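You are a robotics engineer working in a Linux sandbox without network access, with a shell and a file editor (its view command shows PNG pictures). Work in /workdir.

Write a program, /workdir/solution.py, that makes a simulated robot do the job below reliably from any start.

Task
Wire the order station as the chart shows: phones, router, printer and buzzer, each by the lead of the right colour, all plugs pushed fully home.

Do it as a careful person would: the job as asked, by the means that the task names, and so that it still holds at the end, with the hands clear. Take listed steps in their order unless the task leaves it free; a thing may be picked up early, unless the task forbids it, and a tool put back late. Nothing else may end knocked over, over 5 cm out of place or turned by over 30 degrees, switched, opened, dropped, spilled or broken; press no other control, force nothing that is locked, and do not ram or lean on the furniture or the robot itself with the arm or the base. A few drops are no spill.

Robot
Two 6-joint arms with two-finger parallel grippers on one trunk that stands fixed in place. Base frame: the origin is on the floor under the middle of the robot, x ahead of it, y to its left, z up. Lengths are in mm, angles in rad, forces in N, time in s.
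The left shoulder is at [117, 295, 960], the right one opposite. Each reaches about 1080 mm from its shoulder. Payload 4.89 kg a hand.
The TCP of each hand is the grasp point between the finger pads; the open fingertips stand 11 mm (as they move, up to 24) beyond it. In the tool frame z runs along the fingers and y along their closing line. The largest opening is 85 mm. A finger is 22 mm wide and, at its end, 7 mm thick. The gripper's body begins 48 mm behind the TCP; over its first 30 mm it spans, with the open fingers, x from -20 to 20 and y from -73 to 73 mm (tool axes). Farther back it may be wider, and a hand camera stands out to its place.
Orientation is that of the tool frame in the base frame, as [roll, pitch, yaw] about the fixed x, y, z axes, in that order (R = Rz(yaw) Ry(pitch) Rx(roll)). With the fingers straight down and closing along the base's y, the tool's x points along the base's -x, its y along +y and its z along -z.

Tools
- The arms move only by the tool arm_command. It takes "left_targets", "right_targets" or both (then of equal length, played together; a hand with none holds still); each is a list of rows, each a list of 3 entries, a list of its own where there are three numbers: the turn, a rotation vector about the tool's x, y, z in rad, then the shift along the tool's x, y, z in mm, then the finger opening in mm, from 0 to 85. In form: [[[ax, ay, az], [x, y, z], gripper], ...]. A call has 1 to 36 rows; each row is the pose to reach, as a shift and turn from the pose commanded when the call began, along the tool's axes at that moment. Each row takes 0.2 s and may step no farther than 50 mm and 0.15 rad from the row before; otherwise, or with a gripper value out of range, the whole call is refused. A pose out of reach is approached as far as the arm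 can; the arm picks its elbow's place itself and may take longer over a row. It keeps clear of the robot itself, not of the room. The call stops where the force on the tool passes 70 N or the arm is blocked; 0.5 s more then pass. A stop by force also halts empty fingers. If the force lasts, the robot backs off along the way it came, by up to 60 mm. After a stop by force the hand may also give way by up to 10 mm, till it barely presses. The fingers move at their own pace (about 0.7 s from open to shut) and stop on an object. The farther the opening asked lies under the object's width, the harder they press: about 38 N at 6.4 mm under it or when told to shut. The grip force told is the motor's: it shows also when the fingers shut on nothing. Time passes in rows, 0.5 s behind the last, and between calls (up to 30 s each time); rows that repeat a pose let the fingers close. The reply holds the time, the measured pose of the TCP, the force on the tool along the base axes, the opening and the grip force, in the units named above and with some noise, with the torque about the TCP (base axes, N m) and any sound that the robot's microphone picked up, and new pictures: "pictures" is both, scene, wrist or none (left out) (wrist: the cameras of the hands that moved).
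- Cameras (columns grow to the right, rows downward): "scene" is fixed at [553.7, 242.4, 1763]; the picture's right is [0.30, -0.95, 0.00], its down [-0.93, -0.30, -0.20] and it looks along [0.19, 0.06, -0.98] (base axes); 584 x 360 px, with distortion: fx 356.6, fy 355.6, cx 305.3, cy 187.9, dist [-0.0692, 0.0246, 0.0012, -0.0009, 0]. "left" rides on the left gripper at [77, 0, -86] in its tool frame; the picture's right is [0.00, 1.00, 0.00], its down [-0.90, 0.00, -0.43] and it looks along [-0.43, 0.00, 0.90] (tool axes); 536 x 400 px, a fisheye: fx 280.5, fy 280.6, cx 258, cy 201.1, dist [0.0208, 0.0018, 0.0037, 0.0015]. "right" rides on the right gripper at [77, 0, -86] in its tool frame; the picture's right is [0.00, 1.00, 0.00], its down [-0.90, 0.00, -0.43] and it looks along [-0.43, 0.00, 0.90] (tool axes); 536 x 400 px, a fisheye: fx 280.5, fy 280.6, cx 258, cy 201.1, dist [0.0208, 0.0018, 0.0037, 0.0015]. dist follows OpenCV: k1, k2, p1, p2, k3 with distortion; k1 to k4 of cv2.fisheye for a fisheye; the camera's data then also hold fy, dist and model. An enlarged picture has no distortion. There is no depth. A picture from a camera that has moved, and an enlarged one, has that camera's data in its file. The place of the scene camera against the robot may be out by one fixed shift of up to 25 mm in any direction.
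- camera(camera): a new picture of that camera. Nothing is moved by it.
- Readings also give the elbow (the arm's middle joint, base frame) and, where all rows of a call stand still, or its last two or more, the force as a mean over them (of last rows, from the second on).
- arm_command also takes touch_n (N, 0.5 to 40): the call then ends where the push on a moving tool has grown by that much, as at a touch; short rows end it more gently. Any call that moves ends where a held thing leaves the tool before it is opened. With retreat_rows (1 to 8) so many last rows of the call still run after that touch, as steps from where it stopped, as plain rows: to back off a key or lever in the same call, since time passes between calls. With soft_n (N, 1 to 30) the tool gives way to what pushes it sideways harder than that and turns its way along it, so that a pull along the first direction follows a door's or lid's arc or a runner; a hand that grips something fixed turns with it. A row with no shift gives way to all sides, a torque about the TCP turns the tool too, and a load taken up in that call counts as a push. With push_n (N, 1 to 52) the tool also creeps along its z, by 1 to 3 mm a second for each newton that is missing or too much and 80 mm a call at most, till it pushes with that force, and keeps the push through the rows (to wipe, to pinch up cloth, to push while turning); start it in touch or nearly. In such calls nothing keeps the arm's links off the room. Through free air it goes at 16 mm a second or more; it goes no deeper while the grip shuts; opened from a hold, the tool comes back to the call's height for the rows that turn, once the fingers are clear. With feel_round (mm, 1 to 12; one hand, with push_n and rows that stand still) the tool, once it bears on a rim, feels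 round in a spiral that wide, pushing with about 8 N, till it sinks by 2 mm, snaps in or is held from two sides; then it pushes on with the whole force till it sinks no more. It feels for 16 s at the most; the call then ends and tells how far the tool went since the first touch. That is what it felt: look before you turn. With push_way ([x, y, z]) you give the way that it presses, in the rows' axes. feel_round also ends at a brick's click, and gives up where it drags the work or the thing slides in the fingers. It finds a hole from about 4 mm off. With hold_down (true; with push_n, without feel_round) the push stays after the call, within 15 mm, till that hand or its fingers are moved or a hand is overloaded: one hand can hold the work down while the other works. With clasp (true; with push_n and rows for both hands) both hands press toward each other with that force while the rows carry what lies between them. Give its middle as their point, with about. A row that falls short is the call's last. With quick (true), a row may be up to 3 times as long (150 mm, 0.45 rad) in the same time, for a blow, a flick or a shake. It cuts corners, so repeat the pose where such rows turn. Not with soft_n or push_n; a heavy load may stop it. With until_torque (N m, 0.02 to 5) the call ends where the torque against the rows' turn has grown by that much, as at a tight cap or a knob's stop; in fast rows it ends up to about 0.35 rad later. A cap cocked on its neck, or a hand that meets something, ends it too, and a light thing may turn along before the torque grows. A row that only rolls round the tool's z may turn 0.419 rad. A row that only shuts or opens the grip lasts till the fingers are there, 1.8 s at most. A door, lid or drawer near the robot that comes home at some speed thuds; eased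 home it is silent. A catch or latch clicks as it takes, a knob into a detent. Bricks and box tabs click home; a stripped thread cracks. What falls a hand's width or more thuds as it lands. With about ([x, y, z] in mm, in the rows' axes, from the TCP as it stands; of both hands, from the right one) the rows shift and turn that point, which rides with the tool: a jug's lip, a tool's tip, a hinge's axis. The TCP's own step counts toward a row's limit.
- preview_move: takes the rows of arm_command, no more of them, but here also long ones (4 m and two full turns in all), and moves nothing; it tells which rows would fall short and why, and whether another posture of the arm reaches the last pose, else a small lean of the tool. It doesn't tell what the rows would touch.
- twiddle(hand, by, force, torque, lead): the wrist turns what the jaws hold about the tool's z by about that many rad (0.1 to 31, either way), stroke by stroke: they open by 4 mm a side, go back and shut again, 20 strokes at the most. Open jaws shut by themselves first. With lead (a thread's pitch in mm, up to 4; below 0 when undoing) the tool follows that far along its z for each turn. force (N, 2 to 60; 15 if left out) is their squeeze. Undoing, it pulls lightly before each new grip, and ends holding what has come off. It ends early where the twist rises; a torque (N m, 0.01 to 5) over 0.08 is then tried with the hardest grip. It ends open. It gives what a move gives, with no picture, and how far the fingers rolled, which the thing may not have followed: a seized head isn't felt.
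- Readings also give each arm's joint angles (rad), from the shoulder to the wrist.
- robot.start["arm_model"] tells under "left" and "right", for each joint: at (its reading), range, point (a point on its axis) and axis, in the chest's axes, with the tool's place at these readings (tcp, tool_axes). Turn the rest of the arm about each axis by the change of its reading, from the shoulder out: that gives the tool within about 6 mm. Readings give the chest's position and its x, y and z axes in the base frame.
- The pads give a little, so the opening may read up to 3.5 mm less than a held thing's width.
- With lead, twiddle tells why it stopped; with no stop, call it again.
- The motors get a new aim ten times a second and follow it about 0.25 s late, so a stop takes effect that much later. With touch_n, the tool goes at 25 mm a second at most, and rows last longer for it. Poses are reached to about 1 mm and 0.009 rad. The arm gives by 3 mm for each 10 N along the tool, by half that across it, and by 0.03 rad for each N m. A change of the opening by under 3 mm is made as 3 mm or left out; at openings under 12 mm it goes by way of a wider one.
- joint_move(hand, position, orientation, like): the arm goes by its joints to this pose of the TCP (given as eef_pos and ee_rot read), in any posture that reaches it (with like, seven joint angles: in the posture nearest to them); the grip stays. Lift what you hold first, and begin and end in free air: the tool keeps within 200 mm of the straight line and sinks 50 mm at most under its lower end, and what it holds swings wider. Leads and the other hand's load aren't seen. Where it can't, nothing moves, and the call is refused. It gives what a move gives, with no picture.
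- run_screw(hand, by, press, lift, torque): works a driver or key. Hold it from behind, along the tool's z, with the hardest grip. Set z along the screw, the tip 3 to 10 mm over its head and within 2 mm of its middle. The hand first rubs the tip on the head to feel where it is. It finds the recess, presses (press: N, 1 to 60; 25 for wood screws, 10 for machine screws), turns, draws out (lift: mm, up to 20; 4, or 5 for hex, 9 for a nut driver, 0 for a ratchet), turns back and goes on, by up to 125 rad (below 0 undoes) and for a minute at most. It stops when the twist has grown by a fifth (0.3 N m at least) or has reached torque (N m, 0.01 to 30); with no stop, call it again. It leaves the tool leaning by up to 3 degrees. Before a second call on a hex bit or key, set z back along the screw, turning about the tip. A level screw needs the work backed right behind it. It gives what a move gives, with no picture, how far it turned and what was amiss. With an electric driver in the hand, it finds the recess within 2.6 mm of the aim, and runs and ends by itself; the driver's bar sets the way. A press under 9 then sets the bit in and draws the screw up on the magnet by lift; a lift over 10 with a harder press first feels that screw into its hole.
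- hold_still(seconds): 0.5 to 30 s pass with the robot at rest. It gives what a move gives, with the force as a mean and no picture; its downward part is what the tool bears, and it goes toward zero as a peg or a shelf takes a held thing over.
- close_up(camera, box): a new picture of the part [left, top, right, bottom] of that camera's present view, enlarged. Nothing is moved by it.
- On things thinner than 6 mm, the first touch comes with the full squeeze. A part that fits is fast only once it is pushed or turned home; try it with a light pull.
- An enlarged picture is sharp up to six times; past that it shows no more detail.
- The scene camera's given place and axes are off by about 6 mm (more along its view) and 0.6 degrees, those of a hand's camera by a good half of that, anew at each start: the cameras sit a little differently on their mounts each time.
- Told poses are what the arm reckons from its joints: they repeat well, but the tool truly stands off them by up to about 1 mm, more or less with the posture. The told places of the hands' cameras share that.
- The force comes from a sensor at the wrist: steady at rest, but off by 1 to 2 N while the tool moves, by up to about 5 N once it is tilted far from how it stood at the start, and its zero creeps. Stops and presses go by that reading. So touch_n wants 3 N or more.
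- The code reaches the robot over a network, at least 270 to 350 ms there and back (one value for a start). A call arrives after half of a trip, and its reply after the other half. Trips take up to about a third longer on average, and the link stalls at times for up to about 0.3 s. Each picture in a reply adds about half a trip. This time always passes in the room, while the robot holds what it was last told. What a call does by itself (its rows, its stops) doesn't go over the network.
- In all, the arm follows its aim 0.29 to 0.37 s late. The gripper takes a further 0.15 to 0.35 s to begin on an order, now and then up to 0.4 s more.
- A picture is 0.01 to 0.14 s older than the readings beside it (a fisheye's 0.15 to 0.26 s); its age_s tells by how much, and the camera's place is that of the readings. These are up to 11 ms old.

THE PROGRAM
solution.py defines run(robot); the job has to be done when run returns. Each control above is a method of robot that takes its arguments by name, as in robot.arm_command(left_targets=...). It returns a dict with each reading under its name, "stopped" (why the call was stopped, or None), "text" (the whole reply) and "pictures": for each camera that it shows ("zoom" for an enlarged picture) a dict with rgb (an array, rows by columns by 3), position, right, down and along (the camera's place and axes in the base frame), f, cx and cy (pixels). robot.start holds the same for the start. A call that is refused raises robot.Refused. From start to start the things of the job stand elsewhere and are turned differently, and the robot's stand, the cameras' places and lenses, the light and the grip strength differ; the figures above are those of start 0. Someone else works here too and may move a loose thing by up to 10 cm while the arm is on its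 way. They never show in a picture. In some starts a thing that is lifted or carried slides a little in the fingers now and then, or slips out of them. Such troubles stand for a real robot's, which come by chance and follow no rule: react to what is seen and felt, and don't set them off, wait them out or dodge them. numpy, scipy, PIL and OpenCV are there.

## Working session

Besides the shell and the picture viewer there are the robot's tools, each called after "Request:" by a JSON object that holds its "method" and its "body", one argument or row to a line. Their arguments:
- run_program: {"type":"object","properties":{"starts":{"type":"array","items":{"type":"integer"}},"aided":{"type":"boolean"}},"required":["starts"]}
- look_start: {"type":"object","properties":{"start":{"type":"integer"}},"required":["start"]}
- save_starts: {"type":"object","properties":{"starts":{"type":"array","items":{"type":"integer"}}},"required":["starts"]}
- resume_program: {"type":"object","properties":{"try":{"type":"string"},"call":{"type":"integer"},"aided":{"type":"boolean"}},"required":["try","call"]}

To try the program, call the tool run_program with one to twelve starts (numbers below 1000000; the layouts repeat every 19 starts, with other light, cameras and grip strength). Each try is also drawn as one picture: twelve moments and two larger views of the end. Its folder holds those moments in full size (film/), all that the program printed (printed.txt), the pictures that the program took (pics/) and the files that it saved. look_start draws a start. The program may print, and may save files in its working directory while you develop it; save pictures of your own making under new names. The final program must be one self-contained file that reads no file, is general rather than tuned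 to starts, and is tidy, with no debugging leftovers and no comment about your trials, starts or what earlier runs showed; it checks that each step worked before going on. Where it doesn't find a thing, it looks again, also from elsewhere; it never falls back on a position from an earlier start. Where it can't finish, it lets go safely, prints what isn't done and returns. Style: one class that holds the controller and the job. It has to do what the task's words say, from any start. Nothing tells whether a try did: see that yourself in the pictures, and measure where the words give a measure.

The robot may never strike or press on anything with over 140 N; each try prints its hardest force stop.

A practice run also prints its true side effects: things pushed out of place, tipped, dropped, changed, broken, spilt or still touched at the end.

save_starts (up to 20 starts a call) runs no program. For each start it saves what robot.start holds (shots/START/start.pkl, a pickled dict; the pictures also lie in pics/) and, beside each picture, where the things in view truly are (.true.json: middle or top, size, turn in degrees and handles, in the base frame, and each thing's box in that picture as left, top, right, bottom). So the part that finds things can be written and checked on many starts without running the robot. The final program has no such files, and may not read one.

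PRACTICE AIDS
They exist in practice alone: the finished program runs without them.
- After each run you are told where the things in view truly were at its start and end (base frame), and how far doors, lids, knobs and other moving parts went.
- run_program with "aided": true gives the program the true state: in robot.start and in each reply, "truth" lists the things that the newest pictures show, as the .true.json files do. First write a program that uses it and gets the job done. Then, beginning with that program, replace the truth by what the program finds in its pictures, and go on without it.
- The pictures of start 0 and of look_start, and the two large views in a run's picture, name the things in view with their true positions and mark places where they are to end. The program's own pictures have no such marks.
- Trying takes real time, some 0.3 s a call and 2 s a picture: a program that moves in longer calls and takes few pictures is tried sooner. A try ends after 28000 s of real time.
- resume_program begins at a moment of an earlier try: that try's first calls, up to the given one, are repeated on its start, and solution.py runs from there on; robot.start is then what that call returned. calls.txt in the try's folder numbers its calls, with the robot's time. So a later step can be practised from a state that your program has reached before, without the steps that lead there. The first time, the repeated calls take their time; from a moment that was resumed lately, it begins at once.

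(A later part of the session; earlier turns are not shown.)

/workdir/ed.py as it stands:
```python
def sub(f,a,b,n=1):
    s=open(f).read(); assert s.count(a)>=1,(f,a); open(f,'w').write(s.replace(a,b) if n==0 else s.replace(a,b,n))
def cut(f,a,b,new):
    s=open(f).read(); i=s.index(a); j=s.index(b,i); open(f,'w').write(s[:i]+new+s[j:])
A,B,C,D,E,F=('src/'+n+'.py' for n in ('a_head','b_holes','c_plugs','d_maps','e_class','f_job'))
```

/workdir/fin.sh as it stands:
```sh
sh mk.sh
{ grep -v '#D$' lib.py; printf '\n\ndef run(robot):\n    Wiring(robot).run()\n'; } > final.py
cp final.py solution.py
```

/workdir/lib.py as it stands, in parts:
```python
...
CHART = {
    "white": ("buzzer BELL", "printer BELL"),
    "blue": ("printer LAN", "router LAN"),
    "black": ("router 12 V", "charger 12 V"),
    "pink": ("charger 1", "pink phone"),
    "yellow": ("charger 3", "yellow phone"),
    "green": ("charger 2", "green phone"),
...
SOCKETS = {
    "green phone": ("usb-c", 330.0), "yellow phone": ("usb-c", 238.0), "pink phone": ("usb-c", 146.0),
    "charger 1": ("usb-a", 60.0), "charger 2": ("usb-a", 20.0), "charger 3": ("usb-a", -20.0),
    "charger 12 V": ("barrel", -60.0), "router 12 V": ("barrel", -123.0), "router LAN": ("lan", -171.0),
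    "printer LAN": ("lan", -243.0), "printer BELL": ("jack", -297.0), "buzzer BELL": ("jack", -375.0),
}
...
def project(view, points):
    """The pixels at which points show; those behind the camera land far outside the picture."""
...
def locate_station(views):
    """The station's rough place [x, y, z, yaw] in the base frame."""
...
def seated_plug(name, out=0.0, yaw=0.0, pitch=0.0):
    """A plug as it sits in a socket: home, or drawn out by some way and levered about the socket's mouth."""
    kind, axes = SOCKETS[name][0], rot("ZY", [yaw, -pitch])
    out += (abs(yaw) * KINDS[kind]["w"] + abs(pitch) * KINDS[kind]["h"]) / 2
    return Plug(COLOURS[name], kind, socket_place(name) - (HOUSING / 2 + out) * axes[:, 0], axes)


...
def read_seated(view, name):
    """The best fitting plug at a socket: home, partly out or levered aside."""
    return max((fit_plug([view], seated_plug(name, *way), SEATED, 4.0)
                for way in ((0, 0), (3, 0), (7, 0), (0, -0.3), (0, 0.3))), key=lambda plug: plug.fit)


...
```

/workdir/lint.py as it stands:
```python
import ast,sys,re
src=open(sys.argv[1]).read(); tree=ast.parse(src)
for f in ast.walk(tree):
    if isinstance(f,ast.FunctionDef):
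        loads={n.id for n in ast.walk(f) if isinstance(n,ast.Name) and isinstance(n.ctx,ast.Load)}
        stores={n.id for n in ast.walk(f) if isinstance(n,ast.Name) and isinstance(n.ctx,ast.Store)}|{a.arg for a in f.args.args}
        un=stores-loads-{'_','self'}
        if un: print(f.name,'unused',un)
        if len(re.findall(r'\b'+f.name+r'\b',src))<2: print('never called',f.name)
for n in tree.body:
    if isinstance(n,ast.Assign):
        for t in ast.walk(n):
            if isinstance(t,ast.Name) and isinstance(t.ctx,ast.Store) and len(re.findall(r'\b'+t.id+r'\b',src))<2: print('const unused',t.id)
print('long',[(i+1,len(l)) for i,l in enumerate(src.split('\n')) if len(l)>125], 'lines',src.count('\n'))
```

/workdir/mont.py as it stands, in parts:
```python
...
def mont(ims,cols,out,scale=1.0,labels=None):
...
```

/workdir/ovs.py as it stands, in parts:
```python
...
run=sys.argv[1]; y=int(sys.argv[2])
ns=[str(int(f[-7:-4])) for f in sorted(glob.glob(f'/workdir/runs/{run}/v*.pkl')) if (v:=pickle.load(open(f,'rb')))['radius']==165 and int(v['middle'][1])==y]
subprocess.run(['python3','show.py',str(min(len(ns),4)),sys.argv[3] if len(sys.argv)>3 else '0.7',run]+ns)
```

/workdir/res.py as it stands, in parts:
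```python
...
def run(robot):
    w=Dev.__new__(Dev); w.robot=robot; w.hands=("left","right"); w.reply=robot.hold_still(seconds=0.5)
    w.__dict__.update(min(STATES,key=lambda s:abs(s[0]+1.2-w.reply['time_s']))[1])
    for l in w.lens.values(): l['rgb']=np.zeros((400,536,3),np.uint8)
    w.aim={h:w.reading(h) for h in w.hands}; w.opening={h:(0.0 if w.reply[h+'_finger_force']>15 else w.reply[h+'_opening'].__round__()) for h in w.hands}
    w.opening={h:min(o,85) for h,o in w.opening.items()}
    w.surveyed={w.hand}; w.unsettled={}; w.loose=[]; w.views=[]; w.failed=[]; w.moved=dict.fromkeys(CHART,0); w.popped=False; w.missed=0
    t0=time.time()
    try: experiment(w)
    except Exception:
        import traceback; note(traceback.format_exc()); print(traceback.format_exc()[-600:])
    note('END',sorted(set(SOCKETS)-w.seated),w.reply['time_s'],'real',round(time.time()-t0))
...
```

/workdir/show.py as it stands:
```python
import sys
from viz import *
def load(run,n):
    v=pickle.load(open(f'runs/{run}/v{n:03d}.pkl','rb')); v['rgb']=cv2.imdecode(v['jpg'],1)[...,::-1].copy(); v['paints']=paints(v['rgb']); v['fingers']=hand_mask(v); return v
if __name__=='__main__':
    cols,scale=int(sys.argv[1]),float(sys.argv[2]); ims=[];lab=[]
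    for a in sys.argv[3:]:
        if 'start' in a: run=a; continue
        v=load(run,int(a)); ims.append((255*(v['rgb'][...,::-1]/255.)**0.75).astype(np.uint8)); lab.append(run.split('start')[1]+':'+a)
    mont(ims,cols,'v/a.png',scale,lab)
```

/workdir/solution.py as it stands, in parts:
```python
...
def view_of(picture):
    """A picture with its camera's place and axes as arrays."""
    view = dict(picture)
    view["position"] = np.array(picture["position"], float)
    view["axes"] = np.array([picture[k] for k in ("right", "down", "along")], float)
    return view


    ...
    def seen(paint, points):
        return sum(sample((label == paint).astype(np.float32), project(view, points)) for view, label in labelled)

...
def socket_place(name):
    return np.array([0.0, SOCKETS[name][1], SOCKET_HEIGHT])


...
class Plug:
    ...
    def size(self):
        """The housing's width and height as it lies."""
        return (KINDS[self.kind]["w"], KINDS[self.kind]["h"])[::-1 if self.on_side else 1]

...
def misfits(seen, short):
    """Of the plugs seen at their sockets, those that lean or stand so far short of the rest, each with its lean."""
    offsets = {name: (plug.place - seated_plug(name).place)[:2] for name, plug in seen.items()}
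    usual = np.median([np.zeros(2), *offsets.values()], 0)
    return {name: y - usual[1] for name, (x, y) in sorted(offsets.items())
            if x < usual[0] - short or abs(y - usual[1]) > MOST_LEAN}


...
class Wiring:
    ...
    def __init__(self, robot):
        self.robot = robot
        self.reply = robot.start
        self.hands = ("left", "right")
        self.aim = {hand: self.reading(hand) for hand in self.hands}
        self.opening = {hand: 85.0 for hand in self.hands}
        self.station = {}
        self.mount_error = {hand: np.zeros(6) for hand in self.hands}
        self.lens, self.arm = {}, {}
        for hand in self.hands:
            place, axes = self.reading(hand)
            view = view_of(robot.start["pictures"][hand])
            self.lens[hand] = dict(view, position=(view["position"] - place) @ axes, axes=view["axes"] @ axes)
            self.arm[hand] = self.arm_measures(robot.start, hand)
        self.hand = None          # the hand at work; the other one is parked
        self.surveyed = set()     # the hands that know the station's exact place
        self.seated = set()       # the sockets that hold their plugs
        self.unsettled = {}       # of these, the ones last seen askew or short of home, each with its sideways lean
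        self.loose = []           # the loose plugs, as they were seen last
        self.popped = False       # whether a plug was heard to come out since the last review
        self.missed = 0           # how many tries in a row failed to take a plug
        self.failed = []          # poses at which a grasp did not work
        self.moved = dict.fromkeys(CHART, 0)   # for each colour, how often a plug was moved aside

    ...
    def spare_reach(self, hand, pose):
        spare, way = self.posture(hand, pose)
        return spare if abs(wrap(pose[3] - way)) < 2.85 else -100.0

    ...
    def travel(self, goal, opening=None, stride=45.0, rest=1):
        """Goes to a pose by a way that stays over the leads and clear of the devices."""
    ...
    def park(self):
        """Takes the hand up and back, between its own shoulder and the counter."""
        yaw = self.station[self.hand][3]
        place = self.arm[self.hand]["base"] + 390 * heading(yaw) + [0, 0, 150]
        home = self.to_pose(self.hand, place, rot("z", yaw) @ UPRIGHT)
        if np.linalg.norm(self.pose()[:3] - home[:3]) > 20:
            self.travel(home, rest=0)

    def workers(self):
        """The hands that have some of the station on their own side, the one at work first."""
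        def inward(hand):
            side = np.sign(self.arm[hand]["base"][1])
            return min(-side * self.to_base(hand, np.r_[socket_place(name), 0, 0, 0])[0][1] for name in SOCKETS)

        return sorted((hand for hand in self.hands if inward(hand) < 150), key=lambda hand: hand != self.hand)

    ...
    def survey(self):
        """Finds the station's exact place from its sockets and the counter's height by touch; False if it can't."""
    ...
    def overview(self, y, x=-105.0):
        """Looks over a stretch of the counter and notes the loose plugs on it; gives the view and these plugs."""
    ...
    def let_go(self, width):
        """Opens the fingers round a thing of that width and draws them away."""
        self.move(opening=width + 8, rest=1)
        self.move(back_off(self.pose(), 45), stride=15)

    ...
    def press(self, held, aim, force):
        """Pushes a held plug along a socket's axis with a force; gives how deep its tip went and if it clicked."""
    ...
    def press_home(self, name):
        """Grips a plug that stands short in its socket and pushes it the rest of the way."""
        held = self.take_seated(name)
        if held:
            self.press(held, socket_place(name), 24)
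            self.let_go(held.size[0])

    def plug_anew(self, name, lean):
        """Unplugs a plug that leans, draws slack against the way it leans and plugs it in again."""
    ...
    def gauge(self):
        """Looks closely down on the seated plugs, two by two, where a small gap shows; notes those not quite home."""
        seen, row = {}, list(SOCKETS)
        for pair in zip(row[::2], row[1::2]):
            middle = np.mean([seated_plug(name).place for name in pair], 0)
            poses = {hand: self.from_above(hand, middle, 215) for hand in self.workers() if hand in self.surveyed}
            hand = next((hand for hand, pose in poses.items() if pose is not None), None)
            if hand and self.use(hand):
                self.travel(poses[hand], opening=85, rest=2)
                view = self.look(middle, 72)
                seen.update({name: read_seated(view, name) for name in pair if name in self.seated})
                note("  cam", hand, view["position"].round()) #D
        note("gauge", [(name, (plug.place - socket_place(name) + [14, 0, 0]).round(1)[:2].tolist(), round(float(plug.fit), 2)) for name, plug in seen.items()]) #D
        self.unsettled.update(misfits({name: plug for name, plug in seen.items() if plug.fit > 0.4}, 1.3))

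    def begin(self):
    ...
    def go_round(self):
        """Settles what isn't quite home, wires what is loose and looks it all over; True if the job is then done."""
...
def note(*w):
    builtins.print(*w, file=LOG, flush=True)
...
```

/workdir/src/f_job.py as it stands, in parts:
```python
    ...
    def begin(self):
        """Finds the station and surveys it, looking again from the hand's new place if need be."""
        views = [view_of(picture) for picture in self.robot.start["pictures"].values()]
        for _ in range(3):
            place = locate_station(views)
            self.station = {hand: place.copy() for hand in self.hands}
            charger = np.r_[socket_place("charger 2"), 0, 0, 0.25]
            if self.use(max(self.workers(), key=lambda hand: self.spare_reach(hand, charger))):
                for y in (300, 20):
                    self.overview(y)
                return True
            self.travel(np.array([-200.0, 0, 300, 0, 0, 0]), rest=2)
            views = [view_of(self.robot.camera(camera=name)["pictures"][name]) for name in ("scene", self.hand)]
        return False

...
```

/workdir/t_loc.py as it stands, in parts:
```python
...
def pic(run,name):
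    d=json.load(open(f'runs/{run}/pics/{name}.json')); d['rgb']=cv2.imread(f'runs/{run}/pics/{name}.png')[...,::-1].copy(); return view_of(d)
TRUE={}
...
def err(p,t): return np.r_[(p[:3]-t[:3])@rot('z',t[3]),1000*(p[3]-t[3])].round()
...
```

```bash
cd /workdir && cat runs/038_start185/log.txt runs/038_start100/log.txt; cat > t_loc2.py <<'E'
from t_loc import *
rows=[]
for run in sorted(glob.glob('runs/038*')):
    run=run[5:]; s=int(run.split('start')[1]); t=TRUE[s%19]
    names=[os.path.basename(f)[:-4] for f in sorted(glob.glob(f'runs/{run}/pics/*.png')) if '000_' not in f]
    vs=[pic(run,n) for n in names]
    print(str(s).ljust(4),*[str(err(locate_station([v]),t)).ljust(22) for v in vs], err(locate_station(vs[1:3]),t))
    if s in (183,164,185): rows.append(np.hstack([cv2.resize(v['rgb'][...,::-1],None,fx=.85,fy=.85) for v in vs]))
cv2.imwrite('v/a.png',np.vstack(rows))
E
python3 t_loc2.py
```

```text
right [-200.    0.  300.    0.    0.    0.] 286.50605957098287 None [-200.35   -0.4   300.3    -0.      0.      0.  ]
right [-130.      0.    290.      0.      0.      0.35] 324.2678545745072 None [-130.05    0.25  288.89    0.     -0.01    0.35]
right [-130.    130.    290.      0.      0.      0.35] 222.3436015639877 None [-130.03  130.47  290.36   -0.     -0.      0.35]
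right [-130.  -120.   250.     0.     0.     0.5] 202.49853968405586 None [-129.64 -120.4   249.4     0.      0.      0.5 ]
left [-200.    0.  300.    0.    0.    0.] 195.62512099297408 None [-199.92   -0.24  299.5     0.     -0.     -0.  ]
left [-130.      0.    290.      0.      0.      0.35] 238.4924936609509 None [-129.75    0.01  289.72    0.      0.01    0.35]
left [-130.    130.    290.      0.      0.      0.35] 244.37397859822147 None [-130.28  130.59  290.01    0.     -0.      0.35]
left [-130.  -120.   250.     0.     0.     0.5] 265.61169990255576 None [-130.85 -120.69  250.5    -0.     -0.      0.5 ]
100  [-1.  1. -1.  8.]      [-0.  3. -2.  3.]      [ 4.  2. -5.  1.]      [-0.  4. -3. -5.]      [ 1.  3. -3.  5.]
117  [-2. -1. -2.  5.]      [-3.  0. -3. -3.]      [-1. -2. -4. -6.]      [-2.  0. -2. -5.]      [-3. -0. -3. -5.]
147  [2. 2. 0. 8.]          [ 3. -0. -2.  6.]      [ 13.   3. -10.   6.]  [-0.  1.  0.  1.]      [ 4.  0. -3.  7.]
164  [  3.   4. -10.  -2.]  [ 5.  6. -8. -1.]      [  6.   6. -10. -10.]  [ 7.  5. -8. -7.]      [ 5.  6. -8. -5.]
183  [  1.   9.  -7. -11.]  [  4.  10.  -8. -11.]  [ 10.  10. -16. -17.]  [  1.  10.  -2. -10.]  [  3.  11.  -9. -18.]
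185  [ 3.  4. -5. -6.]      [ 3.  4. -4. -9.]      [ 17.   6. -14.   2.]  [  3.   2.  -4. -11.]  [  3.   5.  -5. -12.]
24   [-3.  0.  3.  6.]      [-6.  0.  2.  5.]      [-2. -1.  0.  8.]      [-5.  2. -1. -0.]      [-5.  0.  2.  5.]
62   [ 3. -4.  4. -6.]      [  0.  -2.   5. -11.]  [15. -0. -7. -5.]      [  5.   4.   2. -17.]  [ -1.  -1.   5. -10.]
64   [ 5.  4. -3. -0.]      [  4.   7.  -3. -11.]  [  5.   5.  -4. -14.]  [  3.   7.   0. -16.]  [  5.   7.  -4. -10.]
78   [ -0.   8. -10. -11.]  [-2.  7. -8. -4.]      [  0.   8. -10.  -7.]  [-2.  8. -7. -7.]      [-1.  9. -9. -7.]
94   [-4.  0. -1. -2.]      [-4.  1. -2. -3.]      [ 4.  2. -9.  0.]      [-6.  2. -2. -6.]      [-6.  2. -2. -5.]
98   [-1.  2. -5. -9.]      [  1.   3.  -7. -12.]  [  8.   3. -14. -13.]  [  1.   5.  -5. -23.]  [  1.   2.  -8. -19.]
```

View /workdir/v/a.png

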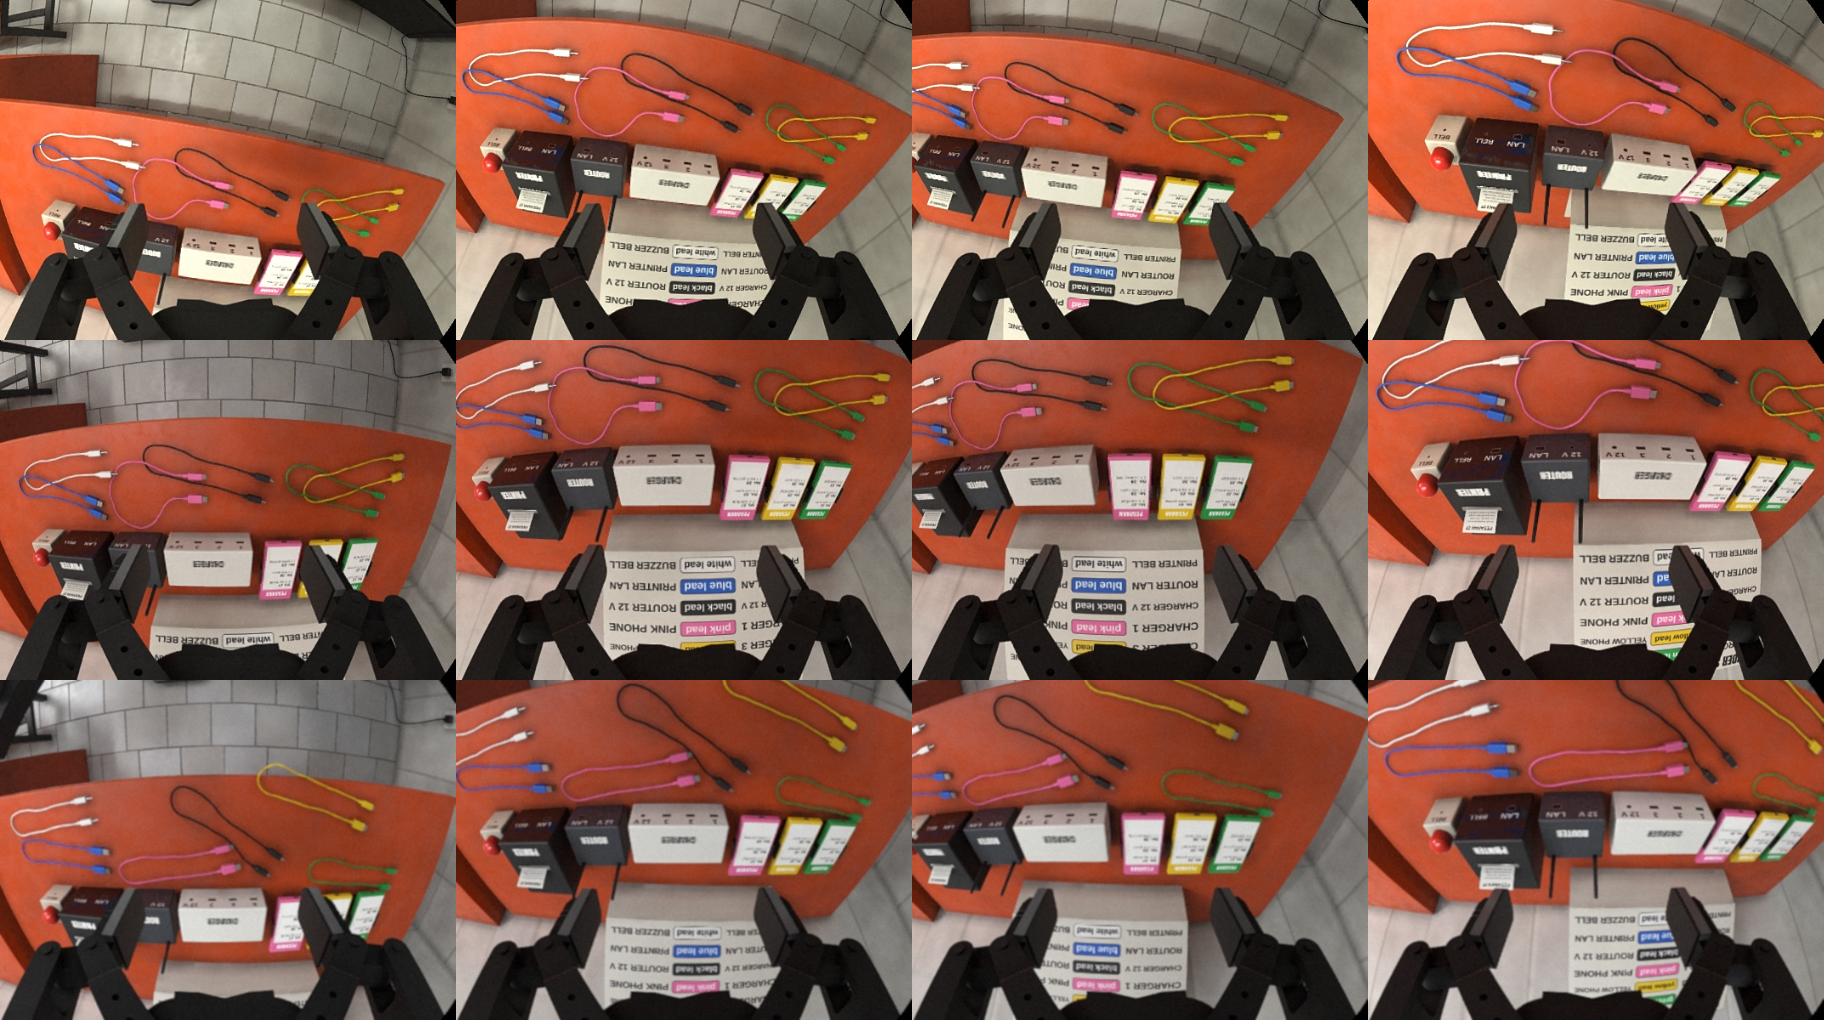

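```bash
cd /workdir && python3 - <<'E'
from show import *
import glob
ims=[];lab=[]
for s,name in ((118,'charger 2'),(120,'charger 2'),(116,'router 12 V'),(119,'charger 3'),(119,'charger 12 V'),(120,'printer BELL'),(127,'charger 2')):
    run=f'037_start{s}'
    for f in sorted(glob.glob(f'runs/{run}/v*.pkl'))[-45:]:
        v=pickle.load(open(f,'rb'))
        if v['radius']==72 and abs(v['middle'][1]-SOCKETS[name][1])<50 and list(SOCKETS).index(name)//2==min(range(6),key=lambda k:abs(np.mean([SOCKETS[n][1] for n in list(SOCKETS)[2*k:2*k+2]])-v['middle'][1])):
            v=load(run,int(f[-7:-4])); p=read_seated(v,name); c=project(v,seated_plug(name).place-[3,0,0]).astype(int)
            im=cv2.copyMakeBorder((255*(v['rgb'][...,::-1]/255.)**0.7).astype(np.uint8),100,100,100,100,0)[c[1]:c[1]+200,c[0]+30:c[0]+170]
            ims.append(cv2.resize(im,None,fx=2,fy=2,interpolation=cv2.INTER_CUBIC)); lab.append(f'{s} {name} {(p.place-seated_plug(name).place)[0]:.1f}')
mont(ims,7,'v/a.png',0.95,lab)
E
grep -n "def use" -A10 src/e_class.py; grep -n "def begin" -A16 src/f_job.py
```

```text
216:    def use(self, hand):
217-        """Makes a hand the one at work; False if it has yet to survey the station and fails to."""
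218-        if hand != self.hand:
219-            self.hand = self.hands[1 - self.hands.index(hand)]
220-            self.park()
221-            self.hand = hand
222-        return hand in self.surveyed or self.survey()
223-
224-    # ---- Looking
225-
226-    @staticmethod
651:    def begin(self):
652-        """Finds the station and surveys it, looking again from the hand's new place if need be."""
653-        views = [view_of(picture) for picture in self.robot.start["pictures"].values()]
654-        for _ in range(3):
655-            place = locate_station(views)
656-            self.station = {hand: place.copy() for hand in self.hands}
657-            charger = np.r_[socket_place("charger 2"), 0, 0, 0.25]
658-            if self.use(max(self.workers(), key=lambda hand: self.spare_reach(hand, charger))):
659-                for y in (300, 20):
660-                    self.overview(y)
661-                return True
662-            self.travel(np.array([-200.0, 0, 300, 0, 0, 0]), rest=2)
663-            views = [view_of(self.robot.camera(camera=name)["pictures"][name]) for name in ("scene", self.hand)]
664-        return False
665-
666-    def go_round(self):
667-        """Settles what isn't quite home, wires what is loose and looks it all over; True if the job is then done."""
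```

View /workdir/v/a.png

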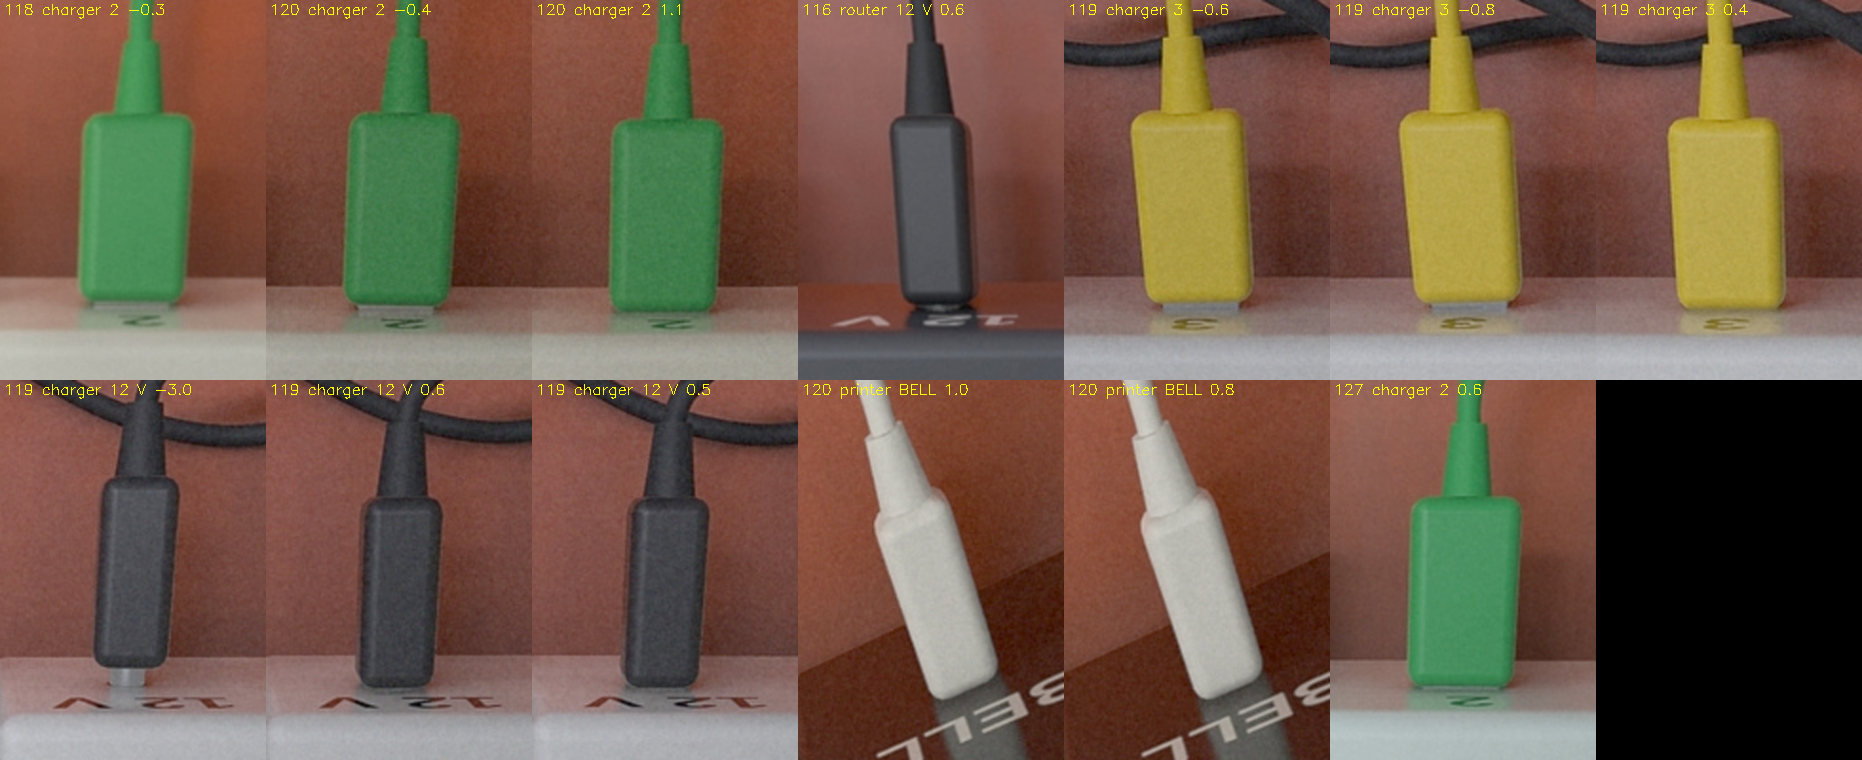

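```bash
cd /workdir && python3 - <<'E'
from ed import *
cut(E,'    def use(self, hand):','    # ---- Looking','''    def switch_to(self, hand):
        """Makes a hand the one at work and parks the other."""
        if hand != self.hand:
            self.hand = self.hands[1 - self.hands.index(hand)]
            self.park()
            self.hand = hand

    def use(self, hand):
        """Switches to a hand; False if it has yet to survey the station and fails to."""
        self.switch_to(hand)
        return hand in self.surveyed or self.survey()

''')
cut(F,'    def begin(self):','    def go_round(self):','''    def locate(self, pictures):
        """Takes the station's rough place from some pictures."""
        place = locate_station([view_of(picture) for picture in pictures])
        note("locate", place.round(2)) #D
        self.station = {hand: place.copy() for hand in self.hands}

    def begin(self):
        """Finds the station from afar, then from a lookout over the counter, and surveys it; False if no lookout serves."""
        self.locate(self.robot.start["pictures"].values())
        charger = np.r_[socket_place("charger 2"), 0, 0, 0.25]
        self.switch_to(max(self.workers(), key=lambda hand: self.spare_reach(hand, charger)))
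        for lookout, cameras in (([-160, 0, 290, 0, 0, 0.38], [self.hand]), ([-200, 0, 300, 0, 0, 0], [self.hand, "scene"]),
                                 ([-140, -120, 250, 0, 0, 0.5], [self.hand])):
            self.travel(np.array(lookout, float), rest=2)
            self.locate([self.robot.camera(camera=name)["pictures"][name] for name in cameras])
            if self.survey():
                for y in (300, 20):
                    self.overview(y)
                return True
        return False

''')
sub(F,'''        self.unsettled.update(misfits({name: plug for name, plug in seen.items() if plug.fit > 0.4}, 1.3))
''','''        seen = {name: plug for name, plug in seen.items() if plug.fit > 0.4}
        doubtful = {name: lean for name, lean in misfits(seen, 0.8).items() if name not in self.pressed}
        self.unsettled.update({**doubtful, **misfits(seen, 1.3)})
''')
sub(F,'''            self.press(held, socket_place(name), 24)
            self.let_go(held.size[0])
''','''            self.press(held, socket_place(name), 24)
            self.let_go(held.size[0])
            self.pressed.add(name)
''')
sub(E,'''        self.loose = []           #''','''        self.pressed = set()      # and the ones that were given a second push
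        self.loose = []           #''')
E
sed -i "s/w.unsettled={};/w.unsettled={}; w.pressed=set();/" res.py
sh fin.sh && python3 lint.py solution.py && diff final_v7.py solution.py; python3 -c "import ast;ast.parse(open('/workdir/solution.py').read())"; grep -n "note(\|#D\|say(" solution.py
```

```text
never called __init__
push_aside unused {'views'}
slide_aside unused {'views'}
long [] lines 1579
440a441
> MOST_LEAN = 1.4   # how far the middle of a plug that is home may lie beside its socket's axis
455a457,470
> def read_seated(view, name):
>     """The best fitting plug at a socket: home, partly out or levered aside."""
>     return max((fit_plug([view], seated_plug(name, *way), SEATED, 4.0)
>                 for way in ((0, 0), (3, 0), (7, 0), (0, -0.3), (0, 0.3))), key=lambda plug: plug.fit)
> 
> 
> def misfits(seen, short):
>     """Of the plugs seen at their sockets, those that lean or stand so far short of the rest, each with its lean."""
>     offsets = {name: (plug.place - seated_plug(name).place)[:2] for name, plug in seen.items()}
>     usual = np.median([np.zeros(2), *offsets.values()], 0)
>     return {name: y - usual[1] for name, (x, y) in sorted(offsets.items())
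>             if x < usual[0] - short or abs(y - usual[1]) > MOST_LEAN}
> 
> 
627a643
>         self.pressed = set()      # and the ones that were given a second push
766,767c782,783
<     def use(self, hand):
<         """Makes a hand the one at work; False if it has yet to survey the station and fails to."""
---
>     def switch_to(self, hand):
>         """Makes a hand the one at work and parks the other."""
771a788,791
> 
>     def use(self, hand):
>         """Switches to a hand; False if it has yet to survey the station and fails to."""
>         self.switch_to(hand)
1312a1333,1340
>     def press_home(self, name):
>         """Grips a plug that stands short in its socket and pushes it the rest of the way."""
>         held = self.take_seated(name)
>         if held:
>             self.press(held, socket_place(name), 24)
>             self.let_go(held.size[0])
>             self.pressed.add(name)
> 
1314c1342
<         """Unplugs a plug that isn't quite home, draws slack against the way it leans and plugs it in again."""
---
>         """Unplugs a plug that leans, draws slack against the way it leans and plugs it in again."""
1468c1496
<         """Looks at all plugs that were pushed in; drops the missing from the list and notes those not quite home."""
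---
>         """Looks at all plugs that were pushed in; drops the missing from the list and notes those plainly not home."""
1472,1475c1500,1501
<             for name in self.seated if view else ():
<                 if abs(SOCKETS[name][1] - y) < 125:
<                     seen[name] = max((fit_plug([view], seated_plug(name, *way), SEATED, 4.0)
<                                       for way in ((0, 0), (7, 0), (0, -0.3), (0, 0.3))), key=lambda plug: plug.fit)
---
>             if view:
>                 seen.update({name: read_seated(view, name) for name in self.seated if abs(SOCKETS[name][1] - y) < 125})
1477,1480c1503,1523
<         offsets = {name: (seen[name].place - seated_plug(name).place)[:2] for name in self.seated if name in seen}
<         usual = np.median([np.zeros(2), *offsets.values()], 0)
<         self.unsettled = {name: y - usual[1] for name, (x, y) in sorted(offsets.items())
<                           if x < usual[0] - 2.4 or abs(y - usual[1]) > 1.4}
---
>         self.unsettled = misfits({name: plug for name, plug in seen.items() if name in self.seated}, 2.4)
> 
>     def gauge(self):
>         """Looks closely down on the seated plugs, two by two, where a small gap shows; notes those not quite home."""
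>         seen, row = {}, list(SOCKETS)
>         for pair in zip(row[::2], row[1::2]):
>             middle = np.mean([seated_plug(name).place for name in pair], 0)
>             poses = {hand: self.from_above(hand, middle, 215) for hand in self.workers() if hand in self.surveyed}
>             hand = next((hand for hand, pose in poses.items() if pose is not None), None)
>             if hand and self.use(hand):
>                 self.travel(poses[hand], opening=85, rest=2)
>                 view = self.look(middle, 72)
>                 seen.update({name: read_seated(view, name) for name in pair if name in self.seated})
>         seen = {name: plug for name, plug in seen.items() if plug.fit > 0.4}
>         doubtful = {name: lean for name, lean in misfits(seen, 0.8).items() if name not in self.pressed}
>         self.unsettled.update({**doubtful, **misfits(seen, 1.3)})
> 
>     def locate(self, pictures):
>         """Takes the station's rough place from some pictures."""
>         place = locate_station([view_of(picture) for picture in pictures])
>         self.station = {hand: place.copy() for hand in self.hands}
1483,1489c1526,1534
<         """Finds the station and surveys it, looking again from the hand's new place if need be."""
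<         views = [view_of(picture) for picture in self.robot.start["pictures"].values()]
<         for _ in range(3):
<             place = locate_station(views)
<             self.station = {hand: place.copy() for hand in self.hands}
<             charger = np.r_[socket_place("charger 2"), 0, 0, 0.25]
<             if self.use(max(self.workers(), key=lambda hand: self.spare_reach(hand, charger))):
---
>         """Finds the station from afar, then from a lookout over the counter, and surveys it; False if no lookout serves."""
>         self.locate(self.robot.start["pictures"].values())
>         charger = np.r_[socket_place("charger 2"), 0, 0, 0.25]
>         self.switch_to(max(self.workers(), key=lambda hand: self.spare_reach(hand, charger)))
>         for lookout, cameras in (([-160, 0, 290, 0, 0, 0.38], [self.hand]), ([-200, 0, 300, 0, 0, 0], [self.hand, "scene"]),
>                                  ([-140, -120, 250, 0, 0, 0.5], [self.hand])):
>             self.travel(np.array(lookout, float), rest=2)
>             self.locate([self.robot.camera(camera=name)["pictures"][name] for name in cameras])
>             if self.survey():
1493,1494d1537
<             self.travel(np.array([-200.0, 0, 300, 0, 0, 0]), rest=2)
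<             views = [view_of(self.robot.camera(camera=name)["pictures"][name]) for name in ("scene", self.hand)]
1498c1541
<         """Plugs in anew what is unsettled, wires what is loose and looks it all over; True if the job is then done."""
---
>         """Settles what isn't quite home, wires what is loose and looks it all over; True if the job is then done."""
1500c1543,1546
<             self.plug_anew(name, lean)
---
>             if abs(lean) > MOST_LEAN:
>                 self.plug_anew(name, lean)
>             else:
>                 self.press_home(name)
1509a1556
>         self.gauge()
1518c1565
<         for _ in range(4):
---
>         for _ in range(5):
```

```bash
cd /workdir && rm -rf src_v8 && cp -r src src_v8 && cp solution.py final_v8.py && (ls runs | sed 's/.*start//; s/_.*//'; ls shots) | sort -n | uniq | tail -8 | tr '\n' ' '
```

```text
152 164 166 171 183 185 190 209 
```

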